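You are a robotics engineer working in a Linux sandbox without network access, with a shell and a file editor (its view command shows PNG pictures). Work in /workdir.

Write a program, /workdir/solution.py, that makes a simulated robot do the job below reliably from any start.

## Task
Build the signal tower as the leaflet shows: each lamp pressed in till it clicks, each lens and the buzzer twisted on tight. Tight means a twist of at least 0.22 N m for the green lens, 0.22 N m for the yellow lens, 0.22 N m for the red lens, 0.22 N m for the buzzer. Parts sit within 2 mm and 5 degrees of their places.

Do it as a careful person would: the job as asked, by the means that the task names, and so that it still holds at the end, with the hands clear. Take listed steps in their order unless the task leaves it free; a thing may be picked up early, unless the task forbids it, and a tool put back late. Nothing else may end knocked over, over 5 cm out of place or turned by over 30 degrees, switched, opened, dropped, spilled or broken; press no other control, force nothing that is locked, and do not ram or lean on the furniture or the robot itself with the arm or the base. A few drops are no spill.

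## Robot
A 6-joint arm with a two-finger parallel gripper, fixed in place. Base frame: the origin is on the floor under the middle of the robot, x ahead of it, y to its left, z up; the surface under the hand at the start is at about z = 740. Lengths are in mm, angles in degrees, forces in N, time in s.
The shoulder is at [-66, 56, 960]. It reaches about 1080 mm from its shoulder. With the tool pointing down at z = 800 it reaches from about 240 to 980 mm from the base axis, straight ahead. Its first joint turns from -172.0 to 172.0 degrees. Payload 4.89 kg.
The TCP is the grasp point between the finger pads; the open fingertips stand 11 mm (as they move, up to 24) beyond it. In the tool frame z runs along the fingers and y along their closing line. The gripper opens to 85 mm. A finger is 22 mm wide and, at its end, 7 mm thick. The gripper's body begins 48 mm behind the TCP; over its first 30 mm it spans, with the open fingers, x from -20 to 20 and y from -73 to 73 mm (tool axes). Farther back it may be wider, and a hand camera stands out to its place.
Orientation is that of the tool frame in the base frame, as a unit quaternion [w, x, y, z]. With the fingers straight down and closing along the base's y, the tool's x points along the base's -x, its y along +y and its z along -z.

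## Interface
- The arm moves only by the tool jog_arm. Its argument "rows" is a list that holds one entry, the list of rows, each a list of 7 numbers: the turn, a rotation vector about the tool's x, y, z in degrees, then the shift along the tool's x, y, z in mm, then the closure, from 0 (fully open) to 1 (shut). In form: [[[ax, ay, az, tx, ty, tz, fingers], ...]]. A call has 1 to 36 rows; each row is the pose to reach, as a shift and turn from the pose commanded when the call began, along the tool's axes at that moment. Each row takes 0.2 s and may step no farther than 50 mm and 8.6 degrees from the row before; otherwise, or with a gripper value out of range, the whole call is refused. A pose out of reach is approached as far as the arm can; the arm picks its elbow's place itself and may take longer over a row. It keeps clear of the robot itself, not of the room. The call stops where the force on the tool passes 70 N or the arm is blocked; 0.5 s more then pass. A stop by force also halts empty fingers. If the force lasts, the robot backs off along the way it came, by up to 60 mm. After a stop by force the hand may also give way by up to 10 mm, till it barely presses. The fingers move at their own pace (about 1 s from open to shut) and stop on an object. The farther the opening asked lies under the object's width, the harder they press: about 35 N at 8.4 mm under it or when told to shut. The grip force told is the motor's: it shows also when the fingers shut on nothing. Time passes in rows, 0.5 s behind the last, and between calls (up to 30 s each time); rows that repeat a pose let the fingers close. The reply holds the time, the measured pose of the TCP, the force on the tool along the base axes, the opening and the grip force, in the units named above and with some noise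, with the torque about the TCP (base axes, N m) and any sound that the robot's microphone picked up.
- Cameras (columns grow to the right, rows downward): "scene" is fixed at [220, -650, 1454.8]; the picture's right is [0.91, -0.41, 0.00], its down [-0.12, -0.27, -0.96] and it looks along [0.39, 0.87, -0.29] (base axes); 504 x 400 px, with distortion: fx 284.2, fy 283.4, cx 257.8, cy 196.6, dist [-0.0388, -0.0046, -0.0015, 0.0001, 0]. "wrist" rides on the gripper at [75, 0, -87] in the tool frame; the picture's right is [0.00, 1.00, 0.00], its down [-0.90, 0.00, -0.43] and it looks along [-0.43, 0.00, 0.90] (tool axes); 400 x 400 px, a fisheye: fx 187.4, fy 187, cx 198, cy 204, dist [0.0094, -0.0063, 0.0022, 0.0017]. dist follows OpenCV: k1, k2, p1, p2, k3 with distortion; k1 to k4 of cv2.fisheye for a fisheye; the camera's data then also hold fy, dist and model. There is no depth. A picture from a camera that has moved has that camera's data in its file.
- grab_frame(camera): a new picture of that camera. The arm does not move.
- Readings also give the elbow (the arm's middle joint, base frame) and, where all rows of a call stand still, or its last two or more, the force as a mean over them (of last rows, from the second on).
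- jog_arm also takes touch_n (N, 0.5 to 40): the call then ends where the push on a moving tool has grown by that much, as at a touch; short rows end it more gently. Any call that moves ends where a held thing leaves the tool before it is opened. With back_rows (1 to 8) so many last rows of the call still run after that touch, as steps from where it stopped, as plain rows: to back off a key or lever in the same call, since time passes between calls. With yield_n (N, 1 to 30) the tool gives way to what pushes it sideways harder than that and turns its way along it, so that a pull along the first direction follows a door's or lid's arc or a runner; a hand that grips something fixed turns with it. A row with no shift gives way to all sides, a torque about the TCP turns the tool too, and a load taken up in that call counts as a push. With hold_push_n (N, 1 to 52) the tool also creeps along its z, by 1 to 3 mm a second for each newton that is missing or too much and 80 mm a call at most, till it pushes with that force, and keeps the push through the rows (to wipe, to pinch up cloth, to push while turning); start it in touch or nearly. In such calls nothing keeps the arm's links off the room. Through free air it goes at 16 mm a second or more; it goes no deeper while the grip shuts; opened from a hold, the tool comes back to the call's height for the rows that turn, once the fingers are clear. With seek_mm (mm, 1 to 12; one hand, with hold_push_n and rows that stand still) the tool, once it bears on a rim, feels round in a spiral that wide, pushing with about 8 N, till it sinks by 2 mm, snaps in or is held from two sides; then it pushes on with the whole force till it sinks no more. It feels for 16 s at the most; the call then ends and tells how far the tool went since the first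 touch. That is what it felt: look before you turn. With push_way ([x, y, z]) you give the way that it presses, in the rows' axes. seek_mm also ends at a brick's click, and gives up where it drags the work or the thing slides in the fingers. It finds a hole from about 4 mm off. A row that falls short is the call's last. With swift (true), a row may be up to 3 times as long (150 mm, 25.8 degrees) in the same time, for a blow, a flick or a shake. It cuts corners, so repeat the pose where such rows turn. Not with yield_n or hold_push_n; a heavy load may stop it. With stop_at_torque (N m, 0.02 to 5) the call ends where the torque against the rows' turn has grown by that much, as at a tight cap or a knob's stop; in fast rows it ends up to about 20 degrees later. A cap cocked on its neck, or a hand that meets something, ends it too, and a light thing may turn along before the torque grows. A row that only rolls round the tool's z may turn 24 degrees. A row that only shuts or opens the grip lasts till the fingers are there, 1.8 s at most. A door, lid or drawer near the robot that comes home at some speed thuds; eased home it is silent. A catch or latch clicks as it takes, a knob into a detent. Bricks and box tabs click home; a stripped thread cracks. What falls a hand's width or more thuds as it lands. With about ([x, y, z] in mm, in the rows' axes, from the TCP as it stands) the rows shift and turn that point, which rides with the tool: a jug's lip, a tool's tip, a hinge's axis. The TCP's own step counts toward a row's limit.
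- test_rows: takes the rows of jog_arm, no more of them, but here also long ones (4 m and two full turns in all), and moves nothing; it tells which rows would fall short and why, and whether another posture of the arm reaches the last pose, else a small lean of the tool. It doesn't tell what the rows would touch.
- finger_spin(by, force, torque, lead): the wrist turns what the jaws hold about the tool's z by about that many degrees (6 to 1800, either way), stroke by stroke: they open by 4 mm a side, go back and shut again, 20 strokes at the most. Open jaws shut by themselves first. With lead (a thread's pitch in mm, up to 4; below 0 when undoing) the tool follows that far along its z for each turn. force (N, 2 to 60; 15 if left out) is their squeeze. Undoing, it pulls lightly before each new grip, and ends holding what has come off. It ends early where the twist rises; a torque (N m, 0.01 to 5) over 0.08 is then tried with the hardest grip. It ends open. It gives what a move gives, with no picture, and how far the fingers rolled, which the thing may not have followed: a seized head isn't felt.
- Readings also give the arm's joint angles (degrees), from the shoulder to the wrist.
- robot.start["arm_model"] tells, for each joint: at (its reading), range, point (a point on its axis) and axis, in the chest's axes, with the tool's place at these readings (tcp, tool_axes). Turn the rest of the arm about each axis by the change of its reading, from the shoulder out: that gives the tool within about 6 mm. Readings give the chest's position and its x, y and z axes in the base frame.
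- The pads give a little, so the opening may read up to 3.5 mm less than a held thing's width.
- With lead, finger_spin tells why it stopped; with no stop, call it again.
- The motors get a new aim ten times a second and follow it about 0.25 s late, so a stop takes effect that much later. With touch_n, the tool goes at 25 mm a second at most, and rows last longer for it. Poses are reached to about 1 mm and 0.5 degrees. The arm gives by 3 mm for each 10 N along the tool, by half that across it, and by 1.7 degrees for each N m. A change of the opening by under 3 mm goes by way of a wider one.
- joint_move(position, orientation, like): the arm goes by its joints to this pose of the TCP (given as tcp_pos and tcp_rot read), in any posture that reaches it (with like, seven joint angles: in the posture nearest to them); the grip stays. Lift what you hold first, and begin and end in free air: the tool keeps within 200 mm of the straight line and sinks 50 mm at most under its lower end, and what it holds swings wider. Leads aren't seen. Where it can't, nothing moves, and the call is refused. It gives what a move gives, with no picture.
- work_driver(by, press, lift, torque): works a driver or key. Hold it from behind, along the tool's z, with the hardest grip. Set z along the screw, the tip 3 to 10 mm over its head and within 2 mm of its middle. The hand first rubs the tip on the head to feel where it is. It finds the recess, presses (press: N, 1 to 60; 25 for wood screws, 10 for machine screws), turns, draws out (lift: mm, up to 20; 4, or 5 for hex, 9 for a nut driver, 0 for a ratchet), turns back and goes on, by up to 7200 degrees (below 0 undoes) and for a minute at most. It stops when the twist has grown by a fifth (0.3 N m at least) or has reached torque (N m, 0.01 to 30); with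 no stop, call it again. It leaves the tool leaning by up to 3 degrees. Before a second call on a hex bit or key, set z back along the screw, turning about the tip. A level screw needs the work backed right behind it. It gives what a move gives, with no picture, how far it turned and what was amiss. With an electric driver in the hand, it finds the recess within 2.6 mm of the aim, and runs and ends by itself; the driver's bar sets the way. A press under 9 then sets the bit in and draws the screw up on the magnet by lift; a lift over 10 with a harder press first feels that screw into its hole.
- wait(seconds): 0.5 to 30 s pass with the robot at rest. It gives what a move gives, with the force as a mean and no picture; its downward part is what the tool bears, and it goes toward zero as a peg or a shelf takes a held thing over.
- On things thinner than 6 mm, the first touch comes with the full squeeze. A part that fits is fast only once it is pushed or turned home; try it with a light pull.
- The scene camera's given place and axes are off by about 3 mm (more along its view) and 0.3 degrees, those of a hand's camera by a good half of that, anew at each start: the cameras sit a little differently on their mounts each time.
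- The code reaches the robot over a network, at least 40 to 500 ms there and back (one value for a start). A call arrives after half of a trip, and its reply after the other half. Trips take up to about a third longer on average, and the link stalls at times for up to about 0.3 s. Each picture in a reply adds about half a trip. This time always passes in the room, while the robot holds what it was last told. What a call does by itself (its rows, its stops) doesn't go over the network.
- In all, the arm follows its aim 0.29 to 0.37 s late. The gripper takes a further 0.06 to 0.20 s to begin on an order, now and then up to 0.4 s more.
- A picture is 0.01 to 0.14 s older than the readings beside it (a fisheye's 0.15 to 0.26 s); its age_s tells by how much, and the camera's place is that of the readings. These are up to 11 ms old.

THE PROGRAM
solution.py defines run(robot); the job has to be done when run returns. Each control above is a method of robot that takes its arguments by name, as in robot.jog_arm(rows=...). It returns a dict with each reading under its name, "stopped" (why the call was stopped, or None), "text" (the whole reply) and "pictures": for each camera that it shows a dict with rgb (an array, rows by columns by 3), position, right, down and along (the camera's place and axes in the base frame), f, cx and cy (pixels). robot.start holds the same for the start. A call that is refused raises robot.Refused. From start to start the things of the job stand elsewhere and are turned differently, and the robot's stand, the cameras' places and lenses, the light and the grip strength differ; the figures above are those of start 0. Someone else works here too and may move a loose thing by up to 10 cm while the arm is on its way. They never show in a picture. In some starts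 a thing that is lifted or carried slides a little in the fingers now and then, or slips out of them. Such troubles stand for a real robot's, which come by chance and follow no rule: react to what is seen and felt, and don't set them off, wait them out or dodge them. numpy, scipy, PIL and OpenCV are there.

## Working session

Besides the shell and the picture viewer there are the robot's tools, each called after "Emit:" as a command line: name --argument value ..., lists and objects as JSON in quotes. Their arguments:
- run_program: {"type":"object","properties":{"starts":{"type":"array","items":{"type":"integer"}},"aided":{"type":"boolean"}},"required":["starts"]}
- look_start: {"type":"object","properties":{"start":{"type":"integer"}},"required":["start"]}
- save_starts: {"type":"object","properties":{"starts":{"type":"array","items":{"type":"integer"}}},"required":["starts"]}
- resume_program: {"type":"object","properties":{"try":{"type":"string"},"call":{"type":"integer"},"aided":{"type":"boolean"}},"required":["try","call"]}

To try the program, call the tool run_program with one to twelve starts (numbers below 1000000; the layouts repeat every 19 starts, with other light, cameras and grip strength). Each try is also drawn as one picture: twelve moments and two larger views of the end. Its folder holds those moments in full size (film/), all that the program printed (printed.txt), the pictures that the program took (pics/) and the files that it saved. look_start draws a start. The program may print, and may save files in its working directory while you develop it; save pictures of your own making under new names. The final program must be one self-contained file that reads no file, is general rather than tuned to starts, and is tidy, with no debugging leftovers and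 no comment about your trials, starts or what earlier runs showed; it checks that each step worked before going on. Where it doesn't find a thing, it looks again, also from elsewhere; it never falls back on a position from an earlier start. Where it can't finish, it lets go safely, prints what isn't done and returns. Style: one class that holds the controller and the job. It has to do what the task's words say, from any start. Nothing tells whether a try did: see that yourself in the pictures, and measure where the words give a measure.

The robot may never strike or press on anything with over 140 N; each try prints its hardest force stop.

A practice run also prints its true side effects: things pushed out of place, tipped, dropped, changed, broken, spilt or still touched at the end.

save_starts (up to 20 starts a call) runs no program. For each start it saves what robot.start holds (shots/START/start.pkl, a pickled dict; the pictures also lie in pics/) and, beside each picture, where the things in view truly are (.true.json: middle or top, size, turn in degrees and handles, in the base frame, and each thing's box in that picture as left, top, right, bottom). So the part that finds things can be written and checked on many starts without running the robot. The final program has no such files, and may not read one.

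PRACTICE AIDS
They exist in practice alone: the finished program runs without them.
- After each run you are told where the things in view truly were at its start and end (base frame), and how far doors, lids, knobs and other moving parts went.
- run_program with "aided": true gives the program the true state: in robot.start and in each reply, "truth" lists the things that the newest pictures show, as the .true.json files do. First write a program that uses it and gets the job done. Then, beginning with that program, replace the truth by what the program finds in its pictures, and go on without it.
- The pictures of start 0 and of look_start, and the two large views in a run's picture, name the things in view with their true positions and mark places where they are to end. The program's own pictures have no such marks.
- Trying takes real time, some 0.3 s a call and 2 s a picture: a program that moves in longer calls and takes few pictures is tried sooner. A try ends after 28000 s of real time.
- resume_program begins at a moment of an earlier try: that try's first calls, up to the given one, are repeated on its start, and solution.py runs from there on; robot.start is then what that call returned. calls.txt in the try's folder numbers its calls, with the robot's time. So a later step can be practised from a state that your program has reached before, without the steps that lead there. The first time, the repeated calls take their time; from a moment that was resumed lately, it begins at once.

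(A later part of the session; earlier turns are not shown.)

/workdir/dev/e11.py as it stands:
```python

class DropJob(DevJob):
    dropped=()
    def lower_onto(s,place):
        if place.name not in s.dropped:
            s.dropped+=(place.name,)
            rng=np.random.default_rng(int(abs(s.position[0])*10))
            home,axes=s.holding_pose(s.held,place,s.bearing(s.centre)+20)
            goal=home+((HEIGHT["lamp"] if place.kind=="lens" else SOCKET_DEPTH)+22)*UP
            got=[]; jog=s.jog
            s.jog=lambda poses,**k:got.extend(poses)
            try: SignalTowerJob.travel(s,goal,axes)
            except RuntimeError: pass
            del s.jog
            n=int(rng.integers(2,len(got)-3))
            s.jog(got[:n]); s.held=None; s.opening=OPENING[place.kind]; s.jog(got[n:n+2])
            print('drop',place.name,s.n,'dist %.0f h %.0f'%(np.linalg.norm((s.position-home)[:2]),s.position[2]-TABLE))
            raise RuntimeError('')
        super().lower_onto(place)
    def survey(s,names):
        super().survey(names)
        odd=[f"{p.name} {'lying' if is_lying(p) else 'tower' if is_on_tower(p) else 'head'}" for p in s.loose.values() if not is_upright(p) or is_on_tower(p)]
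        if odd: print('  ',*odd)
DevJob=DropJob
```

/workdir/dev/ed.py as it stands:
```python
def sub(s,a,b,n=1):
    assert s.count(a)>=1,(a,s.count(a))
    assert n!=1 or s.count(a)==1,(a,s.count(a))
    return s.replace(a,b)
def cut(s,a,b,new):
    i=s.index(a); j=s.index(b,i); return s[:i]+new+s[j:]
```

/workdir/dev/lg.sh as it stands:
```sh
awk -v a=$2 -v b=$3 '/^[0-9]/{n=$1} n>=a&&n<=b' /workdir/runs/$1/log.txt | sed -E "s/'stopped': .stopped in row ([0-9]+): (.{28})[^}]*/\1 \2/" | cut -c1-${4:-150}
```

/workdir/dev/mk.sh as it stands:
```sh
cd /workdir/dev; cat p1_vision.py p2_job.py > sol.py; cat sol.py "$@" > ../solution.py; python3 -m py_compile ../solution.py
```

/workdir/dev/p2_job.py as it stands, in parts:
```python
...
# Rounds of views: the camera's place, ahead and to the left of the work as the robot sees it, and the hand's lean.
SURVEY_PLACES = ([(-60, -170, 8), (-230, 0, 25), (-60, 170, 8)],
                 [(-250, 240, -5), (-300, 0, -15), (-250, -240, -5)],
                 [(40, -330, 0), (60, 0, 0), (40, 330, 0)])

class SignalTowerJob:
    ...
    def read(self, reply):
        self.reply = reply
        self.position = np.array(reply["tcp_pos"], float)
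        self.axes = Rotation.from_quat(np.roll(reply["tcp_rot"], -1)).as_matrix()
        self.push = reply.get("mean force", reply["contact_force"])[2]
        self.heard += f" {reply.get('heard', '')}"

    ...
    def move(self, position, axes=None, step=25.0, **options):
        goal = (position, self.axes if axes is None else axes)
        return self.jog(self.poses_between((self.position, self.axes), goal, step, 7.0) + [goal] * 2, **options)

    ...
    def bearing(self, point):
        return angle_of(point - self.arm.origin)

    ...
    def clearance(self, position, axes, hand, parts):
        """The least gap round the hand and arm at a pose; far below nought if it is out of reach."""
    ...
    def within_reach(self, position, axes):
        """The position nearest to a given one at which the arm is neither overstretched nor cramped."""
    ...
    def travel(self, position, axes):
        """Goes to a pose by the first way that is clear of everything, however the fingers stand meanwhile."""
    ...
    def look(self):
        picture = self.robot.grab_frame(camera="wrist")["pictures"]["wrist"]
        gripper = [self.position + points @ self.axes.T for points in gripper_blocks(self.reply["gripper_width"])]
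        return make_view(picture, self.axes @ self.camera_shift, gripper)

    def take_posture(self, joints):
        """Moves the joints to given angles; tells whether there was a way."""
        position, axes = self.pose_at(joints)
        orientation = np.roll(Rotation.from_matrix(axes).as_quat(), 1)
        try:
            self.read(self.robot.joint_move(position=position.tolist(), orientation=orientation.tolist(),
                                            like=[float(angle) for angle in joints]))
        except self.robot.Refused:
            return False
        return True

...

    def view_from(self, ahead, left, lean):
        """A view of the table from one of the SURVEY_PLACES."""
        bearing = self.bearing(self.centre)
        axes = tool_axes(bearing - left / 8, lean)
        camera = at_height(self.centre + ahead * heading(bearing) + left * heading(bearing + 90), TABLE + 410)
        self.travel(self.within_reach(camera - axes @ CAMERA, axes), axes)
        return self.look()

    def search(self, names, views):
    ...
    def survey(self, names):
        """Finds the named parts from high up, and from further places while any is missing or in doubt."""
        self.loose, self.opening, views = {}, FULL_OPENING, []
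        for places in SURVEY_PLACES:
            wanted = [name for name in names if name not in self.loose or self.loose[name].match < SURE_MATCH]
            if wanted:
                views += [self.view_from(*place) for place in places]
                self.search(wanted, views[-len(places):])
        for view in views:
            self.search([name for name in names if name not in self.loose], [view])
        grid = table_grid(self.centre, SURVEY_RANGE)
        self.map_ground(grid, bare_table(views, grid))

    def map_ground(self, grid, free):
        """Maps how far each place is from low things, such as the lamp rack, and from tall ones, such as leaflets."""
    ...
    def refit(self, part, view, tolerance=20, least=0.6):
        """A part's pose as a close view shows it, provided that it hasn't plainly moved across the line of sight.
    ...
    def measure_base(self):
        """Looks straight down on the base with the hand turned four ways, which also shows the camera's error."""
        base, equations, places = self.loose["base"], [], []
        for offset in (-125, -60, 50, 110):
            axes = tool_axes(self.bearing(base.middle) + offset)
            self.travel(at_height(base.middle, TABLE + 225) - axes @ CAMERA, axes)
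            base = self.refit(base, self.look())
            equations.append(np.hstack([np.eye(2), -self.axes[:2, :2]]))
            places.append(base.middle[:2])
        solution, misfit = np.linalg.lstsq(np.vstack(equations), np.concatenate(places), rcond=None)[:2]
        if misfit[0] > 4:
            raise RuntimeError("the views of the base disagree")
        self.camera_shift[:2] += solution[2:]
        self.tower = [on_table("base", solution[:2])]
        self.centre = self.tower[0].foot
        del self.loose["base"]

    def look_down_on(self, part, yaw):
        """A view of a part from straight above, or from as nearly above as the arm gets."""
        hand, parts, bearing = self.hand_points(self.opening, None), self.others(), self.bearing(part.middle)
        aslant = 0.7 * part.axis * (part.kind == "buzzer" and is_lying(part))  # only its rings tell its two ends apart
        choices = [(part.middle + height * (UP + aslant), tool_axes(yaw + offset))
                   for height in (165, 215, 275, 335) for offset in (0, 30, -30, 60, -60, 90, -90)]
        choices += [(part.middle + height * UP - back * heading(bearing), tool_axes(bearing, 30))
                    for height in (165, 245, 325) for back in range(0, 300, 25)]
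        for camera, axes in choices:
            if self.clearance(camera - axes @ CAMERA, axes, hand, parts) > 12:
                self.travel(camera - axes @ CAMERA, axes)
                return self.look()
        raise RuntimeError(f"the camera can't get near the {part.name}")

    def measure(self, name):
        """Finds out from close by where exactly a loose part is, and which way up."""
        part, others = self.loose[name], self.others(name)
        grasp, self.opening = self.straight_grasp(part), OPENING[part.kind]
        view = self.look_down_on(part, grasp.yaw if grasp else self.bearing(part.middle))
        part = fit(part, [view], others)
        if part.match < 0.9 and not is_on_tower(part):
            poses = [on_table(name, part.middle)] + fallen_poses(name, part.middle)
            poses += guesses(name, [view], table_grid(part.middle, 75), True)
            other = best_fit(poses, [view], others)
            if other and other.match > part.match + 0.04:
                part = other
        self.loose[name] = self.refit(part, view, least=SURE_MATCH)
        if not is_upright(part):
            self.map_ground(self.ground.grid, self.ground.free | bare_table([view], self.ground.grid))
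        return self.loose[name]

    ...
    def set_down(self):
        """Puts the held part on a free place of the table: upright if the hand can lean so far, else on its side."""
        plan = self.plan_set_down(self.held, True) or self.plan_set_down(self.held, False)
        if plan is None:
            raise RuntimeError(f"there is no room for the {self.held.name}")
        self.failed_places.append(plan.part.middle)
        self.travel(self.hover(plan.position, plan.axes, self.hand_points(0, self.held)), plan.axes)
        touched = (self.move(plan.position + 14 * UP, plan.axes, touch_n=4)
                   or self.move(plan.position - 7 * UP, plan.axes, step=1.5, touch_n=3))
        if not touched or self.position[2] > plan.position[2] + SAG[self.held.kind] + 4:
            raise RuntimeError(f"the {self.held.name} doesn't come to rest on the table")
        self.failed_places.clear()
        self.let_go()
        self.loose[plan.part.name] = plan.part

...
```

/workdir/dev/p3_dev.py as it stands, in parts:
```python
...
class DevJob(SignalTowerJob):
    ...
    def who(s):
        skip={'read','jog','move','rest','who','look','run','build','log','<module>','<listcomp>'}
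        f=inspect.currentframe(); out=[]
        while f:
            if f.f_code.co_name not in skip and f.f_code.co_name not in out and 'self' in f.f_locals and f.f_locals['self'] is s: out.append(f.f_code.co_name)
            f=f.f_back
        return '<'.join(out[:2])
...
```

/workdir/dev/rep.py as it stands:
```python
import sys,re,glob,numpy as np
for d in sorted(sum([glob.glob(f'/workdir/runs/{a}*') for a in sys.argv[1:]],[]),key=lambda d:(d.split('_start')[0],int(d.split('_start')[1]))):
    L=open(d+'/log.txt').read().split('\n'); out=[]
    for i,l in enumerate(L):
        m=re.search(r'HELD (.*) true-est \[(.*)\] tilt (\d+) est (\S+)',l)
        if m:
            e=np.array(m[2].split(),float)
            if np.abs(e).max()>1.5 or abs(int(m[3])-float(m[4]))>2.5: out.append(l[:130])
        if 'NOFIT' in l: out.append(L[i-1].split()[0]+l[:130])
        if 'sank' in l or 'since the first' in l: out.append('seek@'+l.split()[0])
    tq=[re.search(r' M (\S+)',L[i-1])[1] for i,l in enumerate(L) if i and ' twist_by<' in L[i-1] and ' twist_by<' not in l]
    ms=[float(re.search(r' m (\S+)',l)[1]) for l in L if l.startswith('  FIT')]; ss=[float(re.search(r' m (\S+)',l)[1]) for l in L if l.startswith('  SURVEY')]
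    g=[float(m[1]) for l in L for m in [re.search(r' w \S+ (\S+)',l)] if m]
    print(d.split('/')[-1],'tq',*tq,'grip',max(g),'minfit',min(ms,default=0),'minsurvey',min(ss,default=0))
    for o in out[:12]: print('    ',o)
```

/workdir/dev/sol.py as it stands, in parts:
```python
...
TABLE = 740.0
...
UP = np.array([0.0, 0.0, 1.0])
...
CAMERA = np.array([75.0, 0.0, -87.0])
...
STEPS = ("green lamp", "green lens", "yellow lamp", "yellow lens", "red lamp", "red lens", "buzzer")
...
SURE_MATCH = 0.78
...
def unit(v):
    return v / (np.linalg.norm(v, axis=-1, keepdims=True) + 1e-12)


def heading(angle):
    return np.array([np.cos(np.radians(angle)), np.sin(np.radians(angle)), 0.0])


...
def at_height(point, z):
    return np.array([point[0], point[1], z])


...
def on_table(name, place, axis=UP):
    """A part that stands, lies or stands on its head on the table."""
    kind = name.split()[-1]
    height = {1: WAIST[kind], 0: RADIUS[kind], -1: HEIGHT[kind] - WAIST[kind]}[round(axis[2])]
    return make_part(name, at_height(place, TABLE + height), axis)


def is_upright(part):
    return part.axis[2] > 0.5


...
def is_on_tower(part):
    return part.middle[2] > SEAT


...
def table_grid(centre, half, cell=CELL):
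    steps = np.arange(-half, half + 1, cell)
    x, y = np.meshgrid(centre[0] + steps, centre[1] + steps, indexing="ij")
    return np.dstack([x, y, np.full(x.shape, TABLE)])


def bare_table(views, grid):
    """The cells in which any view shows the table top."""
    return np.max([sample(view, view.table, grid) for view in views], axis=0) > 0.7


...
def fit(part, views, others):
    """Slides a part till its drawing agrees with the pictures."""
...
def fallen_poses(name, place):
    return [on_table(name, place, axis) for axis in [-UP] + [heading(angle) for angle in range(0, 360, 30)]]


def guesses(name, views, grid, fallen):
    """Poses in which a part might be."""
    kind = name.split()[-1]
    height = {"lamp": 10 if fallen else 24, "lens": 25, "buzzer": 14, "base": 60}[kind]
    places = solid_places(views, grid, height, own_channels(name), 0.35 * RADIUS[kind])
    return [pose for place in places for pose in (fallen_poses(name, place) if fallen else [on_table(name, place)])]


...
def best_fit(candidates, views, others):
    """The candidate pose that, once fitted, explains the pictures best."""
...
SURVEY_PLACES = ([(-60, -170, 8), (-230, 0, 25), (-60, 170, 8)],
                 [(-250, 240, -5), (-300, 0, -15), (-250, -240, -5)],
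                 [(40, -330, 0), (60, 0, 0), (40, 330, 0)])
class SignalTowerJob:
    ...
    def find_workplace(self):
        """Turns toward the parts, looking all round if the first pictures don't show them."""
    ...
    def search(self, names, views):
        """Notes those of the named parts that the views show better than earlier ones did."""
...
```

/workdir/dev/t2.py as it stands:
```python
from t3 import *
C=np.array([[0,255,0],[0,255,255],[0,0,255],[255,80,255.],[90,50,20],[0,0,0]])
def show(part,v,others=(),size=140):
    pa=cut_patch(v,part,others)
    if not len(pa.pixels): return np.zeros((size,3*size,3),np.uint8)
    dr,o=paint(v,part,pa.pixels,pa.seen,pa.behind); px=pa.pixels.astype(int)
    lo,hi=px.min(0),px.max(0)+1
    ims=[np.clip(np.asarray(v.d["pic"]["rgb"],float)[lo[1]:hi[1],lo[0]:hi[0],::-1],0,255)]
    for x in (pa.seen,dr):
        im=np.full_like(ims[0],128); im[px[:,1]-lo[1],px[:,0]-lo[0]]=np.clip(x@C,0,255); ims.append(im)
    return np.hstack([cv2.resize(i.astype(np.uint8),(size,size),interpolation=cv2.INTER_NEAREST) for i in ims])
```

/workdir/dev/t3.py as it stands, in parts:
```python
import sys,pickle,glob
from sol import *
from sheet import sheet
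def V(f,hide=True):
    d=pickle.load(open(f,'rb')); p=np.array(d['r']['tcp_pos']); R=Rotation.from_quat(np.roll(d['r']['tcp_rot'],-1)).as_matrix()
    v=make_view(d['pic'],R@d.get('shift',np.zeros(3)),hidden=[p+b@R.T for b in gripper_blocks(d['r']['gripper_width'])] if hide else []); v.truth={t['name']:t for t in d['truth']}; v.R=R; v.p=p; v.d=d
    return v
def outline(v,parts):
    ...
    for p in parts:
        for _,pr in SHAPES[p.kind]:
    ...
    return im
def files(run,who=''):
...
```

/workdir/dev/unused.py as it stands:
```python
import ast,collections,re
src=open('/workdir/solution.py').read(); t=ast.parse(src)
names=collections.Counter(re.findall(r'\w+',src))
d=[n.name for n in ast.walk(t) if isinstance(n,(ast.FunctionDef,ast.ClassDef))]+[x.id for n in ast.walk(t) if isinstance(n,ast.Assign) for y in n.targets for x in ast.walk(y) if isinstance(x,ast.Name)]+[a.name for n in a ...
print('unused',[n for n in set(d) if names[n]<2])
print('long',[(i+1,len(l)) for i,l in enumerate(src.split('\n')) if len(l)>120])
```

```bash
cd /workdir/dev && sh lg.sh 034_start76013 18 63 150 | grep -v settle; sh lg.sh 034_start76013 98 110 150; python3 rep.py 034 | grep -v seek | cut -c1-120
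```

```text
18 t53 travel<view_from [662.6, 509.9, 1060.3] y40.2 l0.2 F [-0.2, 0.1, 0.1] M -0.03 w 85.5 0.2 
19 PIC view_from<survey 
20 t58 travel<view_from [449.4, 699.9, 1061.9] y-1.0 l0.3 F [-0.4, -0.1, 0.2] M -0.02 w 85.5 0.1 
21 PIC view_from<survey 
  SURVEY green lens [577. 266. 766.] [0. 0. 1.] m 0.87 [ 1.2 -2.5  0. ] 0
  SURVEY yellow lamp [465. 526. 764.] [0. 0. 1.] m 0.86 [ 1.4 -2.4  0.5] 0
  SURVEY yellow lens [684. 365. 766.] [0. 0. 1.] m 0.89 [ 1.  -2.8  0. ] 0
  SURVEY red lamp [714. 601. 764.] [0. 0. 1.] m 0.93 [ 1.6 -3.4  0.5] 0
  SURVEY red lens [560. 552. 766.] [0. 0. 1.] m 0.89 [ 1.2 -3.4  0. ] 0
  SURVEY buzzer [614. 461. 754.] [0. 0. 1.] m 0.90 [ 1.  -3.8  0. ] 0
  SURVEY base [679. 530. 800.] [0. 0. 1.] m 0.94
  SURVEY green lamp [690. 826. 749.] [-0.52 -0.85  0.  ] m 0.83 [12.9 14.8 -9. ] 0
22 t66 travel<measure_base [689.6, 455.7, 880.7] y-84.3 l0.2 F [0.5, 0.2, -0.3] M 0.01 w 85.5 0.1 
23 PIC measure_base 
  FIT base [679.4 535.1 800. ]  d 4.8 m 0.99
24 t70 travel<measure_base [748.8, 512.3, 878.9] y-19.0 l0.3 F [0.2, 0.1, -0.2] M 0.04 w 85.5 0.1 
25 PIC measure_base 
  FIT base [678.1 534.5 800. ]  d 1.4 m 0.99
26 t76 travel<measure_base [677.3, 609.1, 877.1] y90.6 l0.1 F [-0.0, 0.0, 0.2] M 0.01 w 85.5 0.0 
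27 PIC measure_base 
  FIT base [679.  533.1 800. ]  d 1.7 m 0.99
28 t81 travel<measure_base [612.0, 569.6, 878.6] y150.8 l0.2 F [-0.1, -0.1, 0.0] M -0.02 w 85.5 0.1 
29 PIC measure_base 
  FIT base [680.2 533.7 800. ]  d 1.3 m 0.99
  BASE [679.23 534.12 740.  ] [-1.07 -0.09  0.  ]
30 t88 travel<look_down_on [513.3, 585.2, 841.0] y52.3 l0.2 F [0.1, 0.0, 0.0] M -0.01 w 36.5 0.0 
31 PIC look_down_on<measure 
  FIT yellow lamp [464.4 527.1 764.5]  d 0.0 m 0.94 [ 0.4 -0.9  0.5] 0
32 t93 travel<reach_for [468.7, 531.2, 842.7] y32.8 l24.8 F [-0.1, -0.4, 0.2] M -0.05 w 36.5 0.1 
33 PIC reach_for<pick 
  FIT yellow lamp [463.6 526.5 764.5]  d 1.0 m 0.92 [-0.4 -1.5  0.5] 0
34 t98 reach_for<pick [468.4, 529.8, 779.7] y32.5 l25.3 F [-0.0, -0.0, 0.0] M 0.01 w 36.5 0.1 
35 PIC reach_for<pick 
  FIT yellow lamp [463.  526.3 764.5]  d 1.6 m 0.87 [-1.  -1.7  0.5] 0
36 t101 set_fingers<pick [468.4, 529.8, 779.7] y32.5 l25.3 F [-0.0, -0.2, 0.0] M -0.01 w 17.5 34.4 
37 t103 pick<fetch [469.5, 529.9, 839.0] y32.5 l25.3 F [-0.2, -0.1, 0.0] M 0.02 w 17.5 33.6 
  SETDOWN yellow lamp
38 t106 travel<set_down [503.1, 439.9, 854.5] y44.8 l25.3 F [0.1, 0.0, -0.0] M 0.01 w 17.5 34.0 
39 PIC set_down<fetch HELD yellow lamp true-est [ 0.4 -0.6 -0.6] tilt 0 est 0.1
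40 t111 set_down<fetch [501.3, 437.7, 795.1] y44.8 l25.3 F [0.2, 0.1, -0.4] M 0.02 w 17.5 33.9 
41 t115 set_down<fetch [504.0, 440.1, 779.5] y44.8 l25.3 F [-0.3, 0.0, 0.5] M 0.01 w 17.5 33.2 {13 the force on the tool change}
42 t117 set_fingers<let_go [504.0, 440.1, 779.5] y44.8 l25.3 F [0.1, 0.1, -0.2] M 0.01 w 36.6 0.1 
43 t119 let_go<set_down [503.1, 439.9, 838.3] y44.8 l25.2 F [0.3, -0.2, 0.0] M -0.02 w 36.9 0.2 
44 t125 travel<look_down_on [680.2, 814.3, 874.2] y52.5 l29.9 F [0.3, 0.4, 0.3] M -0.01 w 36.4 0.0 
45 PIC look_down_on<measure 
  FIT green lamp [686.1 821.5 749. ] [-0.57 -0.82  0.  ] d 0.0 m 0.82 [ 9.5 10.5 -9. ] 0
46 t130 travel<reach_for [682.0, 814.2, 839.8] y55.2 l35.2 F [0.2, -0.0, 0.1] M -0.02 w 36.4 0.0 
47 PIC reach_for<pick 
  FIT green lamp [687.2 824.3 749. ] [-0.54 -0.84  0.  ] d 3.0 m 0.85 [10.5 13.3 -9. ] 0
48 t135 reach_for<pick [681.6, 814.4, 769.0] y54.9 l34.9 F [0.0, -0.0, -0.0] M -0.02 w 36.4 0.1 
50 PIC reach_for<pick 
  FIT green lamp [693.6 833.  749. ] [-0.6 -0.8  0. ] d 13.7 m 0.69 [17.2 21.8 -9. ] 0
51 t139 set_fingers<pick [681.9, 815.5, 769.0] y54.9 l34.9 F [0.1, 0.0, -0.2] M 0.01 w 17.6 33.1 
52 t142 pick<fetch [683.6, 816.7, 840.0] y54.9 l34.9 F [0.1, -0.2, 0.0] M 0.01 w 17.6 33.2 
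  SETDOWN green lamp
53 t149 travel<set_down [468.5, 321.5, 847.2] y-110.9 l55.0 F [-0.0, -0.2, -0.3] M 0.02 w 17.6 33.7 
54 PIC set_down<fetch HELD green lamp true-est [  6.   -0.1 -16.2] tilt 90 est 0.2
55 t154 set_down<fetch [467.9, 320.7, 787.4] y-110.7 l55.0 F [0.1, -0.1, 0.0] M -0.04 w 17.6 33.8 
56 t158 set_down<fetch [467.8, 321.4, 764.2] y-110.7 l55.0 F [-0.3, 0.0, -0.1] M 0.01 w 17.6 33.4 
57 t161 back_off [468.3, 322.3, 774.9] y-110.9 l55.0 F [0.0, -0.4, -0.2] M 0.03 w 17.6 33.6 
58 t163 back_off [467.3, 323.8, 820.2] y-110.7 l55.0 F [-0.2, 0.1, -0.1] M 0.01 w 17.6 34.2 
  SETDOWN green lamp
59 t168 travel<set_down [688.0, 219.0, 846.0] y-99.0 l54.9 F [-0.2, 0.1, -0.0] M 0.01 w 17.6 33.7 
60 PIC set_down<back_off HELD green lamp true-est [  6.2   0.4 -16.3] tilt 90 est 0.1
61 t173 set_down<back_off [688.6, 226.4, 788.8] y-99.1 l55.3 F [-0.0, 0.0, -0.0] M -0.03 w 17.6 33.5 
62 t177 set_down<back_off [687.2, 225.8, 763.5] y-98.4 l55.3 F [0.0, -0.2, -0.1] M 0.0 w 17.6 33.3 
63 t180 back_off [689.1, 226.5, 775.3] y-98.4 l55.3 F [-0.2, -0.0, -0.0] M -0.02 w 17.6 33.5 
98 t292 set_down<back_off [542.6, 128.4, 787.0] y14.8 l55.0 F [-0.1, -0.3, -0.2] M 0.0 w 17.6 33.9 
99 t297 set_down<back_off [543.0, 130.3, 765.1] y14.8 l55.1 F [-0.0, 0.2, -0.2] M 0.0 w 17.6 33.9 
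100 t300 back_off<finish [542.2, 130.5, 776.1] y14.8 l55.1 F [-0.2, -0.1, -0.2] M 0.03 w 17.6 34.2 
101 t302 back_off<finish [542.7, 129.6, 821.7] y14.8 l55.1 F [0.1, -0.2, 0.5] M -0.02 w 17.6 33.8 
  SETDOWN green lamp
102 t307 travel<set_down [698.6, 118.4, 845.8] y68.8 l55.2 F [0.4, 0.2, -0.0] M 0.0 w 17.6 34.2 
103 PIC set_down<back_off HELD green lamp true-est [  6.2  -0.  -16.5] tilt 90 est 0.1
104 t311 set_down<back_off [700.1, 120.9, 786.4] y68.8 l55.2 F [0.3, 0.1, -0.3] M 0.0 w 17.6 33.7 
105 t316 set_down<back_off [697.1, 118.2, 764.8] y69.4 l54.9 F [-0.1, -0.2, 0.1] M 0.0 w 17.6 34.4 
106 t317 finish [697.1, 117.8, 763.0] y69.4 l54.9 F [-0.2, -0.4, 0.1] M 0.01 w 17.6 34.1 {3 the force on the tool change}
107 t319 set_fingers<let_go [697.1, 117.8, 763.0] y69.4 l54.9 F [0.0, 0.1, 0.2] M 0.01 w 36.2 0.0 
108 t322 let_go<finish [696.7, 117.7, 823.2] y69.4 l54.9 F [-0.2, -0.1, -0.0] M 0.01 w 36.2 0.1 
034_start38005 tq 0.5 0.36 0.48 0.51 grip 37.4 minfit 0.75 minsurvey 0.79
     175 PIC lower_onto<mount HELD red lens true-est [ 1.8 -0.2  0.3] tilt 0 est 0.5
     176 PIC check_hold<lower_onto HELD red lens true-est [ 1.8 -0.2  0.3] tilt 0 est 0.5
034_start76001 tq 0.54 0.58 0.43 0.37 grip 32.3 minfit 0.77 minsurvey 0.86
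     62 PIC lower_onto<mount HELD green lamp true-est [ 0.9 -0.2  1.9] tilt 0 est 0.1
     177 PIC lower_onto<mount HELD red lens true-est [ 1.2 -0.5 15.3] tilt 1 est 0.2
     178 PIC check_hold<lower_onto HELD red lens true-est [ 1.2 -0.5 15.3] tilt 1 est 0.2
     182 PIC set_down<back_off HELD red lens true-est [ 0.6 -0.2 -2.4] tilt 0 est 0.2
     203 PIC lower_onto<mount HELD red lens true-est [0.5 0.  2.5] tilt 0 est 0.3
     204 PIC check_hold<lower_onto HELD red lens true-est [0.5 0.  2.5] tilt 0 est 0.3
034_start76005 tq 0.47 0.49 0.39 0.41 grip 37.3 minfit 0.75 minsurvey 0.84
     21  NOFIT yellow lens [584.9 768.6 766. ]  d 6.9 m -0.04 [-28.1 -70.4   0. ] 0
     145 PIC lower_onto<mount HELD yellow lens true-est [0.4 0.  4.9] tilt 0 est 0.2
     146 PIC check_hold<lower_onto HELD yellow lens true-est [0.4 0.  4.9] tilt 0 est 0.2
     193 PIC lower_onto<mount HELD red lens true-est [0.1 0.7 7.5] tilt 0 est 0.2
     194 PIC check_hold<lower_onto HELD red lens true-est [0.1 0.7 7.5] tilt 0 est 0.2
034_start76009 tq 0.51 0.48 0.43 0.41 grip 39.2 minfit 0.85 minsurvey 0.8
     104 PIC lower_onto<mount HELD yellow lamp true-est [-1.7 -0.4  0.3] tilt 0 est 0.3
     170 PIC lower_onto<mount HELD red lens true-est [-1.6 -0.  -0.1] tilt 0 est 0.2
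     171 PIC check_hold<lower_onto HELD red lens true-est [-1.6 -0.  -0.1] tilt 0 est 0.2
034_start76012 tq 0.5 0.45 0.49 0.36 grip 22.8 minfit 0.8 minsurvey 0.82
034_start76013 tq grip 34.4 minfit 0.69 minsurvey 0.83
     54 PIC set_down<fetch HELD green lamp true-est [  6.   -0.1 -16.2] tilt 90 est 0.2
     60 PIC set_down<back_off HELD green lamp true-est [  6.2   0.4 -16.3] tilt 90 est 0.1
     66 PIC set_down<back_off HELD green lamp true-est [  6.7   0.2 -16.7] tilt 90 est 0.4
     73 PIC set_down<back_off HELD green lamp true-est [  6.8  -0.5 -16. ] tilt 90 est 0.1
     79 PIC set_down<back_off HELD green lamp true-est [  5.8   0.2 -16.2] tilt 90 est 0.2
     85 PIC set_down<back_off HELD green lamp true-est [  6.1  -0.  -16.2] tilt 90 est 0.2
     91 PIC set_down<back_off HELD green lamp true-est [  6.1  -0.1 -16.3] tilt 90 est 0.3
     97 PIC set_down<back_off HELD green lamp true-est [  6.2   0.1 -16.2] tilt 90 est 0.4
     103 PIC set_down<back_off HELD green lamp true-est [  6.2  -0.  -16.5] tilt 90 est 0.1
```

```bash
cd /workdir/dev && python3 - <<'E'
from t2 import *
rows=[]
fs=files('034_start76013','survey')[:9]+[f'../runs/034_start76013/x_{n:03d}.pkl' for n in (45,47,50)]
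for f in fs:
    v=V(f); o=[p for p in v.d['others'] if p.name!='green lamp']
    p=fit(on_table('green lamp',[680,816]),[v],o); q=fit(on_table('green lamp',[686,821],heading(235)),[v],o)
    print(f[-9:],round(p.match,2),p.middle.round(),round(q.match,2),'elev %.0f'%np.degrees(np.arcsin(unit(v.position-p.middle)[2])),'dist %.0f'%np.linalg.norm(v.position-p.middle))
    if f in fs[2:3]+fs[-4:-1]: rows.append(np.hstack([cv2.resize(v.d['pic']['rgb'][...,::-1],(170,170),interpolation=cv2.INTER_AREA),show(p,v,o,170),show(q,v,o,170)[:,340:]]))
cv2.imwrite('../view/a.png',np.vstack(rows))
E
```

```text
x_005.pkl 0.5 [681. 814. 764.] 0.52 elev 35 dist 685
x_007.pkl 0.78 [682. 812. 764.] 0.83 elev 32 dist 722
x_009.pkl 0.57 [682. 813. 764.] 0.71 elev 43 dist 563
x_011.pkl 0.0 [680. 816. 764.] 0.0 elev 33 dist 708
x_013.pkl 0.0 [680. 816. 764.] 0.0 elev 29 dist 785
x_015.pkl 0.0 [680. 816. 764.] 0.0 elev 27 dist 846
x_017.pkl 0.0 [680. 816. 764.] 0.0 elev 32 dist 736
x_019.pkl 0.0 [680. 816. 764.] 0.0 elev 47 dist 528
x_021.pkl 0.86 [680. 813. 764.] 0.81 elev 50 dist 503
x_045.pkl 0.89 [681. 815. 764.] 0.82 elev 54 dist 184
x_047.pkl 0.85 [681. 815. 764.] 0.85 elev 43 dist 152
x_050.pkl 0.9 [681. 815. 764.] 0.69 elev 17 dist 115
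```

View /workdir/view/a.png

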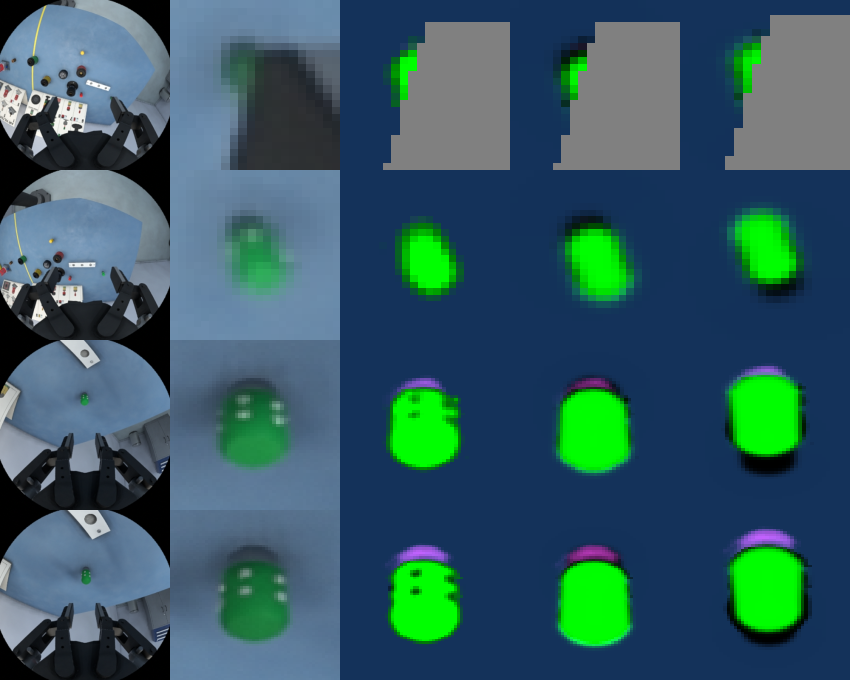

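```bash
cd /workdir/dev && python3 - <<'E'
from ed import *
s=open('p2_job.py').read()
s=sub(s,"""SURVEY_PLACES = ([(-60, -170, 8), (-230, 0, 25), (-60, 170, 8)],
""","""SURVEY_PLACES = ([(-60, -170, 8), (-230, 0, 25), (-60, 170, 8)],
                 [(20, 200, 28), (0, 0, 28), (20, -200, 28)],
""")
s=sub(s,"""                 [(-250, 240, -5), (-300, 0, -15), (-250, -240, -5)],
                 [(40, -330, 0), (60, 0, 0), (40, 330, 0)])""","""                 [(-250, -240, -5), (-300, 0, -15), (-250, 240, -5)],
                 [(40, 330, 0), (60, 0, 0), (40, -330, 0)])""")
s=sub(s,"""    def take_posture(self""","""    def look_from(self, position, axes):
        self.travel(position, axes)
        return self.look()

    def take_posture(self""")
s=sub(s,"    def view_from(self, ahead","    def survey_view(self, ahead")
s=sub(s,"self.view_from(*place)","self.survey_view(*place)")
s=sub(s,"""        self.travel(self.within_reach(camera - axes @ CAMERA, axes), axes)
        return self.look()
""","""        return self.look_from(self.within_reach(camera - axes @ CAMERA, axes), axes)
""")
s=sub(s,"""            self.travel(at_height(base.middle, TABLE + 225) - axes @ CAMERA, axes)
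            base = self.refit(base, self.look())
""","""            base = self.refit(base, self.look_from(at_height(base.middle, TABLE + 225) - axes @ CAMERA, axes))
""")
s=sub(s,'''    def look_down_on(self, part, yaw):
        """A view of a part from straight above, or from as nearly above as the arm gets."""
''','''    def close_views(self, part, yaw):
        """A view of a part from straight above, or else two slanting ones: in one, a lying part may look upright."""
''')
s=cut(s,"        for camera, axes in choices:","        raise RuntimeError(f\"the camera can't",'''        for camera, axes in choices:
            position = camera - axes @ CAMERA
            if self.clearance(position, axes, hand, parts) > 12:
                positions = [position]
                if unit(camera - part.middle)[2] < 0.95:
                    beside = [self.within_reach(position + side * axes[:, 1] + rise * UP, axes)
                              for rise in (0, 60, 120) for side in (90, -90)]
                    positions += [other for other in beside if self.clearance(other, axes, hand, parts) > 12]
                return [self.look_from(other, axes) for other in positions[:2]]
''')
s=cut(s,"        view = self.look_down_on(part","        return self.loose[name]",'''        views = self.close_views(part, grasp.yaw if grasp else self.bearing(part.middle))
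        part = fit(part, views, others)
        if part.match < 0.9 and not is_on_tower(part):
            grid = table_grid(part.middle, 75)
            for poses in ([on_table(name, part.middle)] + guesses(name, views, grid, False),
                          fallen_poses(name, part.middle) + guesses(name, views, grid, True)):
                other = best_fit(poses, views, others)
                if other and other.match > part.match + 0.04:
                    part = other
        self.loose[name] = self.refit(part, views[0], least=SURE_MATCH)
        if not is_upright(part):
            self.map_ground(self.ground.grid, self.ground.free | bare_table(views, self.ground.grid))
''')
s=sub(s,"""        touched = (self.move(plan.position + 14 * UP, plan.axes, touch_n=4)
                   or self.move(plan.position - 7 * UP, plan.axes, step=1.5, touch_n=3))
""","""        depth = 7 + 6 * len(self.failed_places)
        touched = (self.move(plan.position + 14 * UP, plan.axes, touch_n=4)
                   or self.move(plan.position - depth * UP, plan.axes, step=1.5, touch_n=3))
""")
open('p2_job.py','w').write(s)
s=open('p3_dev.py').read()
s=sub(s,"'look','run'","'look','look_from','run'")
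open('p3_dev.py','w').write(s)
E
sh mk.sh; python3 unused.py; sh mk.sh p3_dev.py
```

```text
unused ['__init__']
long []
```

Emit:
run_program --starts '[76013,95013,95001,95004,95009]' --aided true

```text
start 76013: the program ran to its end; ended at 616 s after 269 calls; force stops 0; side effects: none; picture: runs/035_start76013/film.png
truly, at the start (base frame, mm): green lamp middle [680.0, 816.0, 758.0], turned 174.0 degrees; green lens middle [576.0, 269.0, 769.0], turned -180.0 degrees; yellow lamp middle [464.0, 528.0, 758.0], turned -176.0 degrees; yellow lens middle [683.0, 368.0, 769.0], turned 51.0 degrees; red lamp middle [712.0, 604.0, 758.0], turned 161.0 degrees; red lens middle [559.0, 555.0, 769.0], turned 130.0 degrees; buzzer middle [613.0, 465.0, 754.0], turned 12.0 degrees
truly, at the end (base frame, mm): green lens middle [678.0, 535.0, 844.0], turned 164.0 degrees; yellow lens middle [678.0, 535.0, 892.0], turned 22.0 degrees; red lens middle [678.0, 535.0, 941.0], turned 98.0 degrees; buzzer middle [678.0, 535.0, 974.0], turned -28.0 degrees; signal tower leaflet middle [896.0, 471.0, 873.0], turned -89.0 degrees
Setback: the green lens isn't where it should be.
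  @ 65
The signal tower is built.
cpu 33

start 95013: the program ran to its end; ended at 416 s after 198 calls; force stops 0; side effects: none; picture: runs/035_start95013/film.png
truly, at the start (base frame, mm): green lamp middle [680.0, 816.0, 758.0], turned 174.0 degrees; green lens middle [576.0, 269.0, 769.0], turned -180.0 degrees; yellow lamp middle [464.0, 528.0, 758.0], turned -176.0 degrees; yellow lens middle [683.0, 368.0, 769.0], turned 51.0 degrees; red lamp middle [712.0, 604.0, 758.0], turned 161.0 degrees; red lens middle [559.0, 555.0, 769.0], turned 130.0 degrees; buzzer middle [613.0, 465.0, 754.0], turned 12.0 degrees
truly, at the end (base frame, mm): green lens middle [678.0, 535.0, 844.0], turned 168.0 degrees; yellow lens middle [678.0, 535.0, 892.0], turned 37.0 degrees; red lens middle [678.0, 535.0, 941.0], turned 98.0 degrees; buzzer middle [678.0, 535.0, 974.0], turned -13.0 degrees; signal tower leaflet middle [896.0, 471.0, 873.0], turned -89.0 degrees
The signal tower is built.
cpu 21

start 95001: the program ran to its end; ended at 491 s after 220 calls; force stops 0; side effects: none; picture: runs/035_start95001/film.png
truly, at the start (base frame, mm): green lamp middle [431.0, 742.0, 758.0], turned -123.0 degrees; green lens middle [680.0, 449.0, 769.0], turned 108.0 degrees; yellow lamp middle [794.0, 631.0, 758.0], turned -102.0 degrees; yellow lens middle [688.0, 801.0, 769.0], turned 95.0 degrees; red lamp middle [480.0, 534.0, 758.0], turned -30.0 degrees; red lens middle [768.0, 513.0, 769.0], turned 49.0 degrees; buzzer middle [587.0, 504.0, 754.0], turned 98.0 degrees; baffle nut middle [668.0, -25.0, 831.0], turned -90.0 degrees; filter bowl middle [668.0, -25.0, 826.0], turned -90.0 degrees; bowl guard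 middle [668.0, -25.0, 814.0], turned -90.0 degrees; dirty element middle [608.0, 95.0, 754.0], turned 90.0 degrees; scrap tray middle [648.0, -195.0, 755.0], turned -90.0 degrees
truly, at the end (base frame, mm): green lens middle [678.0, 535.0, 844.0], turned 78.0 degrees; yellow lens middle [678.0, 535.0, 892.0], turned 89.0 degrees; red lens middle [678.0, 535.0, 941.0], turned 36.0 degrees; buzzer middle [678.0, 535.0, 974.0], turned 70.0 degrees; signal tower leaflet middle [937.0, 535.0, 873.0], turned -90.0 degrees
The signal tower is built.
cpu 20

start 95004: the program ran to its end; ended at 557 s after 231 calls; force stops 0; side effects: none; picture: runs/035_start95004/film.png
truly, at the start (base frame, mm): green lamp middle [517.0, 474.0, 758.0], turned -34.0 degrees; green lens middle [634.0, 270.0, 769.0], turned -3.0 degrees; yellow lamp middle [708.0, 562.0, 758.0], turned 69.0 degrees; yellow lens middle [372.0, 665.0, 769.0], turned -172.0 degrees; red lamp middle [653.0, 735.0, 758.0], turned 70.0 degrees; red lens middle [592.0, 419.0, 769.0], turned 9.0 degrees; buzzer middle [658.0, 642.0, 754.0], turned 156.0 degrees; baffle nut middle [618.0, -25.0, 831.0], turned -90.0 degrees; filter bowl middle [618.0, -25.0, 826.0], turned -90.0 degrees; dirty element middle [558.0, 95.0, 754.0], turned 90.0 degrees; bowl guard middle [618.0, -25.0, 814.0], turned -90.0 degrees; air filter leaflet middle [887.0, -25.0, 873.0], turned -90.0 degrees
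truly, at the end (base frame, mm): green lens middle [628.0, 535.0, 844.0], turned -10.0 degrees; yellow lens middle [628.0, 535.0, 892.0], turned 141.0 degrees; red lens middle [628.0, 535.0, 941.0], turned -11.0 degrees; buzzer middle [628.0, 535.0, 974.0], turned 127.0 degrees; signal tower leaflet middle [851.0, 481.0, 873.0], turned -90.0 degrees
The signal tower is built.
cpu 18

start 95009: the program ran to its end; ended at 452 s after 209 calls; force stops 0; side effects: none; picture: runs/035_start95009/film.png
truly, at the start (base frame, mm): green lamp middle [813.0, 674.0, 758.0], turned 30.0 degrees; green lens middle [738.0, 600.0, 769.0], turned 150.0 degrees; yellow lamp middle [521.0, 581.0, 758.0], turned 56.0 degrees; yellow lens middle [728.0, 728.0, 769.0], turned 91.0 degrees; red lamp middle [468.0, 607.0, 758.0], turned 0.0 degrees; red lens middle [599.0, 460.0, 769.0], turned -63.0 degrees; buzzer middle [755.0, 442.0, 754.0], turned 110.0 degrees
truly, at the end (base frame, mm): green lens middle [678.0, 535.0, 844.0], turned 144.0 degrees; yellow lens middle [678.0, 535.0, 892.0], turned 90.0 degrees; red lens middle [678.0, 535.0, 941.0], turned -87.0 degrees; buzzer middle [678.0, 535.0, 974.0], turned 94.0 degrees; signal tower leaflet middle [936.0, 535.0, 873.0], turned -90.0 degrees
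The signal tower is built.
cpu 19
```

```bash
cd /workdir/dev && cp sol.py final_v2.py && python3 rep.py 035 | grep -E "tq|NOFIT" | cut -c1-120; cat > e15.py <<'E'

def run(robot):
    j=DevJob(robot); j.find_workplace()
    for places in SURVEY_PLACES:
        try: views=[j.survey_view(*p) for p in places]
        except RuntimeError as e: print('ERR',e); continue
        j.loose={}; j.search(list(STEPS)+['base'],views)
        print(*[('%.2f'%j.loose[n].match+('' if is_upright(j.loose[n]) else 'F')) if n in j.loose else '--' for n in STEPS+('base',)])
E
sh mk.sh p3_dev.py e15.py
```

```text
035_start76013 tq 0.36 0.58 0.46 0.62 grip 34.0 minfit 0.83 minsurvey 0.84
     64  NOFIT green lens [578.4 271.7 766. ]  d 4.5 m -0.03 [  5.4 -60.3   0. ] 0
035_start95001 tq 0.42 0.52 0.44 0.35 grip 29.3 minfit 0.84 minsurvey 0.86
035_start95004 tq 0.46 0.41 0.48 0.39 grip 36.4 minfit 0.86 minsurvey 0.84
035_start95009 tq 0.4 0.47 0.45 0.37 grip 24.5 minfit 0.84 minsurvey 0.79
035_start95013 tq 0.53 0.4 0.51 0.41 grip 33.3 minfit 0.84 minsurvey 0.85
```

Emit:
run_program --starts '[76013,114005,114015,114017,114012]' --aided true

```text
start 76013: the program ran to its end; ended at 94 s after 27 calls; force stops 0; side effects: none; picture: runs/036_start76013/film.png
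truly, at the start (base frame, mm): green lamp middle [680.0, 816.0, 758.0], turned 174.0 degrees; green lens middle [576.0, 269.0, 769.0], turned -180.0 degrees; yellow lamp middle [464.0, 528.0, 758.0], turned -176.0 degrees; yellow lens middle [683.0, 368.0, 769.0], turned 51.0 degrees; red lamp middle [712.0, 604.0, 758.0], turned 161.0 degrees; red lens middle [559.0, 555.0, 769.0], turned 130.0 degrees; buzzer middle [613.0, 465.0, 754.0], turned 12.0 degrees
truly, at the end (base frame, mm): green lamp middle [680.0, 816.0, 758.0], turned 174.0 degrees; green lens middle [576.0, 269.0, 769.0], turned -180.0 degrees; yellow lamp middle [464.0, 528.0, 758.0], turned -176.0 degrees; yellow lens middle [683.0, 368.0, 769.0], turned 51.0 degrees; red lamp middle [712.0, 604.0, 758.0], turned 161.0 degrees; red lens middle [559.0, 555.0, 769.0], turned 130.0 degrees; buzzer middle [613.0, 465.0, 754.0], turned 12.0 degrees; signal tower leaflet middle [896.0, 471.0, 873.0], turned -89.0 degrees; air filter leaflet middle [937.0, -25.0, 873.0], turned -90.0 degrees; baffle nut middle [668.0, -25.0, 831.0], turned -90.0 degrees; filter bowl middle [668.0, -25.0, 826.0], turned -90.0 degrees; dirty element middle [608.0, 95.0, 754.0], turned 90.0 degrees; bowl guard middle [668.0, -25.0, 814.0], turned -90.0 degrees; new element middle [668.0, -25.0, 808.0], turned 90.0 degrees
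0.78 0.86 0.85 0.88 0.92 0.90 0.90 0.94
0.85 -- 0.86 0.85 0.93 0.90 0.91 0.95
-- 0.79 -- -- -- -- 0.93 --
-- 0.84 0.84 0.86 0.92 0.89 0.92 --

start 114005: the program ran to its end; ended at 86 s after 27 calls; force stops 0; side effects: none; picture: runs/036_start114005/film.png
truly, at the start (base frame, mm): green lamp middle [666.0, 477.0, 758.0], turned 168.0 degrees; green lens middle [691.0, 305.0, 769.0], turned -170.0 degrees; yellow lamp middle [520.0, 639.0, 758.0], turned -178.0 degrees; yellow lens middle [583.0, 761.0, 769.0], turned -85.0 degrees; red lamp middle [788.0, 627.0, 758.0], turned 46.0 degrees; red lens middle [751.0, 459.0, 769.0], turned 106.0 degrees; buzzer middle [527.0, 526.0, 754.0], turned 151.0 degrees; dirty element middle [658.0, 95.0, 754.0], turned 90.0 degrees; baffle nut middle [718.0, -25.0, 831.0], turned -90.0 degrees; filter bowl middle [718.0, -25.0, 826.0], turned -90.0 degrees; bowl guard middle [718.0, -25.0, 814.0], turned -90.0 degrees
truly, at the end (base frame, mm): green lamp middle [666.0, 477.0, 758.0], turned 168.0 degrees; green lens middle [691.0, 305.0, 769.0], turned -170.0 degrees; yellow lamp middle [520.0, 639.0, 758.0], turned -178.0 degrees; yellow lens middle [583.0, 761.0, 769.0], turned -85.0 degrees; red lamp middle [788.0, 627.0, 758.0], turned 46.0 degrees; red lens middle [751.0, 459.0, 769.0], turned 106.0 degrees; buzzer middle [527.0, 526.0, 754.0], turned 151.0 degrees; signal tower leaflet middle [981.0, 548.0, 873.0], turned -90.0 degrees; dirty element middle [658.0, 95.0, 754.0], turned 90.0 degrees
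0.90 0.89 0.89 0.90 0.94 0.91 0.94 0.96
0.91 -- 0.88 0.89 0.95 0.92 -- 0.96
0.88 -- -- -- -- 0.86 0.93 --
0.90 0.88 0.87 0.92 0.93 0.93 0.92 0.97

start 114015: the program ran to its end; ended at 83 s after 27 calls; force stops 0; side effects: none; picture: runs/036_start114015/film.png
truly, at the start (base frame, mm): green lamp middle [225.0, -560.0, 758.0], turned -38.0 degrees; green lens middle [315.0, -508.0, 769.0], turned 74.0 degrees; yellow lamp middle [218.0, -788.0, 758.0], turned -2.0 degrees; yellow lens middle [143.0, -555.0, 769.0], turned -7.0 degrees; red lamp middle [523.0, -636.0, 758.0], turned -168.0 degrees; red lens middle [360.0, -728.0, 769.0], turned 144.0 degrees; buzzer middle [140.0, -700.0, 754.0], turned -47.0 degrees
truly, at the end (base frame, mm): green lamp middle [225.0, -560.0, 758.0], turned -38.0 degrees; green lens middle [315.0, -508.0, 769.0], turned 74.0 degrees; yellow lamp middle [218.0, -788.0, 758.0], turned -2.0 degrees; yellow lens middle [143.0, -555.0, 769.0], turned -7.0 degrees; red lamp middle [523.0, -636.0, 758.0], turned -168.0 degrees; red lens middle [360.0, -728.0, 769.0], turned 144.0 degrees; buzzer middle [140.0, -700.0, 754.0], turned -47.0 degrees; signal tower leaflet middle [235.0, -937.0, 873.0], turned 180.0 degrees; dirty element middle [-205.0, -608.0, 754.0], turned 0.0 degrees
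0.88 0.90 0.82 0.91 0.92 0.89 0.95 0.98
0.88 0.90 0.85 -- 0.93 0.92 0.95 0.97
0.84 0.91 -- 0.92 -- -- -- --
0.85 0.90 0.85 0.85 0.91 0.90 0.94 0.97

start 114017: the program ran to its end; ended at 77 s after 27 calls; force stops 0; side effects: none; picture: runs/036_start114017/film.png
truly, at the start (base frame, mm): green lamp middle [631.0, -319.0, 758.0], turned 148.0 degrees; green lens middle [663.0, -246.0, 769.0], turned -171.0 degrees; yellow lamp middle [569.0, -206.0, 758.0], turned -139.0 degrees; yellow lens middle [474.0, -17.0, 769.0], turned -37.0 degrees; red lamp middle [602.0, 100.0, 758.0], turned 49.0 degrees; red lens middle [445.0, 111.0, 769.0], turned -33.0 degrees; buzzer middle [548.0, -291.0, 754.0], turned 177.0 degrees; signal tower leaflet middle [838.0, -199.0, 873.0], turned -91.0 degrees
truly, at the end (base frame, mm): green lamp middle [631.0, -319.0, 758.0], turned 148.0 degrees; green lens middle [663.0, -246.0, 769.0], turned -171.0 degrees; yellow lamp middle [569.0, -206.0, 758.0], turned -139.0 degrees; yellow lens middle [474.0, -17.0, 769.0], turned -37.0 degrees; red lamp middle [602.0, 100.0, 758.0], turned 49.0 degrees; red lens middle [445.0, 111.0, 769.0], turned -33.0 degrees; buzzer middle [548.0, -291.0, 754.0], turned 177.0 degrees; baffle nut middle [618.0, -675.0, 831.0], turned -90.0 degrees; filter bowl middle [618.0, -675.0, 826.0], turned -90.0 degrees; bowl guard middle [618.0, -675.0, 814.0], turned -90.0 degrees; dirty element middle [558.0, -555.0, 754.0], turned 90.0 degrees; air filter leaflet middle [887.0, -675.0, 873.0], turned -90.0 degrees
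0.88 0.91 0.90 0.83 0.95 0.93 0.92 0.96
0.89 0.91 0.90 -- -- -- 0.94 0.96
-- -- 0.88 0.92 0.95 0.94 0.93 0.96
0.90 0.95 0.88 0.92 0.94 0.90 0.92 0.95

start 114012: the program ran to its end; ended at 79 s after 28 calls; force stops 0; side effects: none; picture: runs/036_start114012/film.png
truly, at the start (base frame, mm): green lamp middle [437.0, 560.0, 758.0], turned 89.0 degrees; green lens middle [574.0, 687.0, 769.0], turned 34.0 degrees; yellow lamp middle [281.0, 553.0, 758.0], turned 144.0 degrees; yellow lens middle [207.0, 620.0, 769.0], turned 95.0 degrees; red lamp middle [465.0, 656.0, 758.0], turned -151.0 degrees; red lens middle [520.0, 860.0, 769.0], turned 75.0 degrees; buzzer middle [329.0, 782.0, 754.0], turned 87.0 degrees
truly, at the end (base frame, mm): green lamp middle [437.0, 560.0, 758.0], turned 89.0 degrees; green lens middle [574.0, 687.0, 769.0], turned 34.0 degrees; yellow lamp middle [281.0, 553.0, 758.0], turned 144.0 degrees; yellow lens middle [207.0, 620.0, 769.0], turned 95.0 degrees; red lamp middle [465.0, 656.0, 758.0], turned -151.0 degrees; red lens middle [520.0, 860.0, 769.0], turned 75.0 degrees; buzzer middle [329.0, 782.0, 754.0], turned 87.0 degrees
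0.88 0.87 0.87 0.91 0.92 0.87 0.95 0.97
0.90 0.88 -- -- 0.95 0.87 0.94 0.97
0.85 -- 0.84 -- 0.90 -- 0.70 --
0.87 0.88 0.87 0.89 0.90 0.87 0.97 --
```

```bash
cd /workdir/dev && sh mk.sh p3_dev.py e11.py
```

```text
(no output)
```

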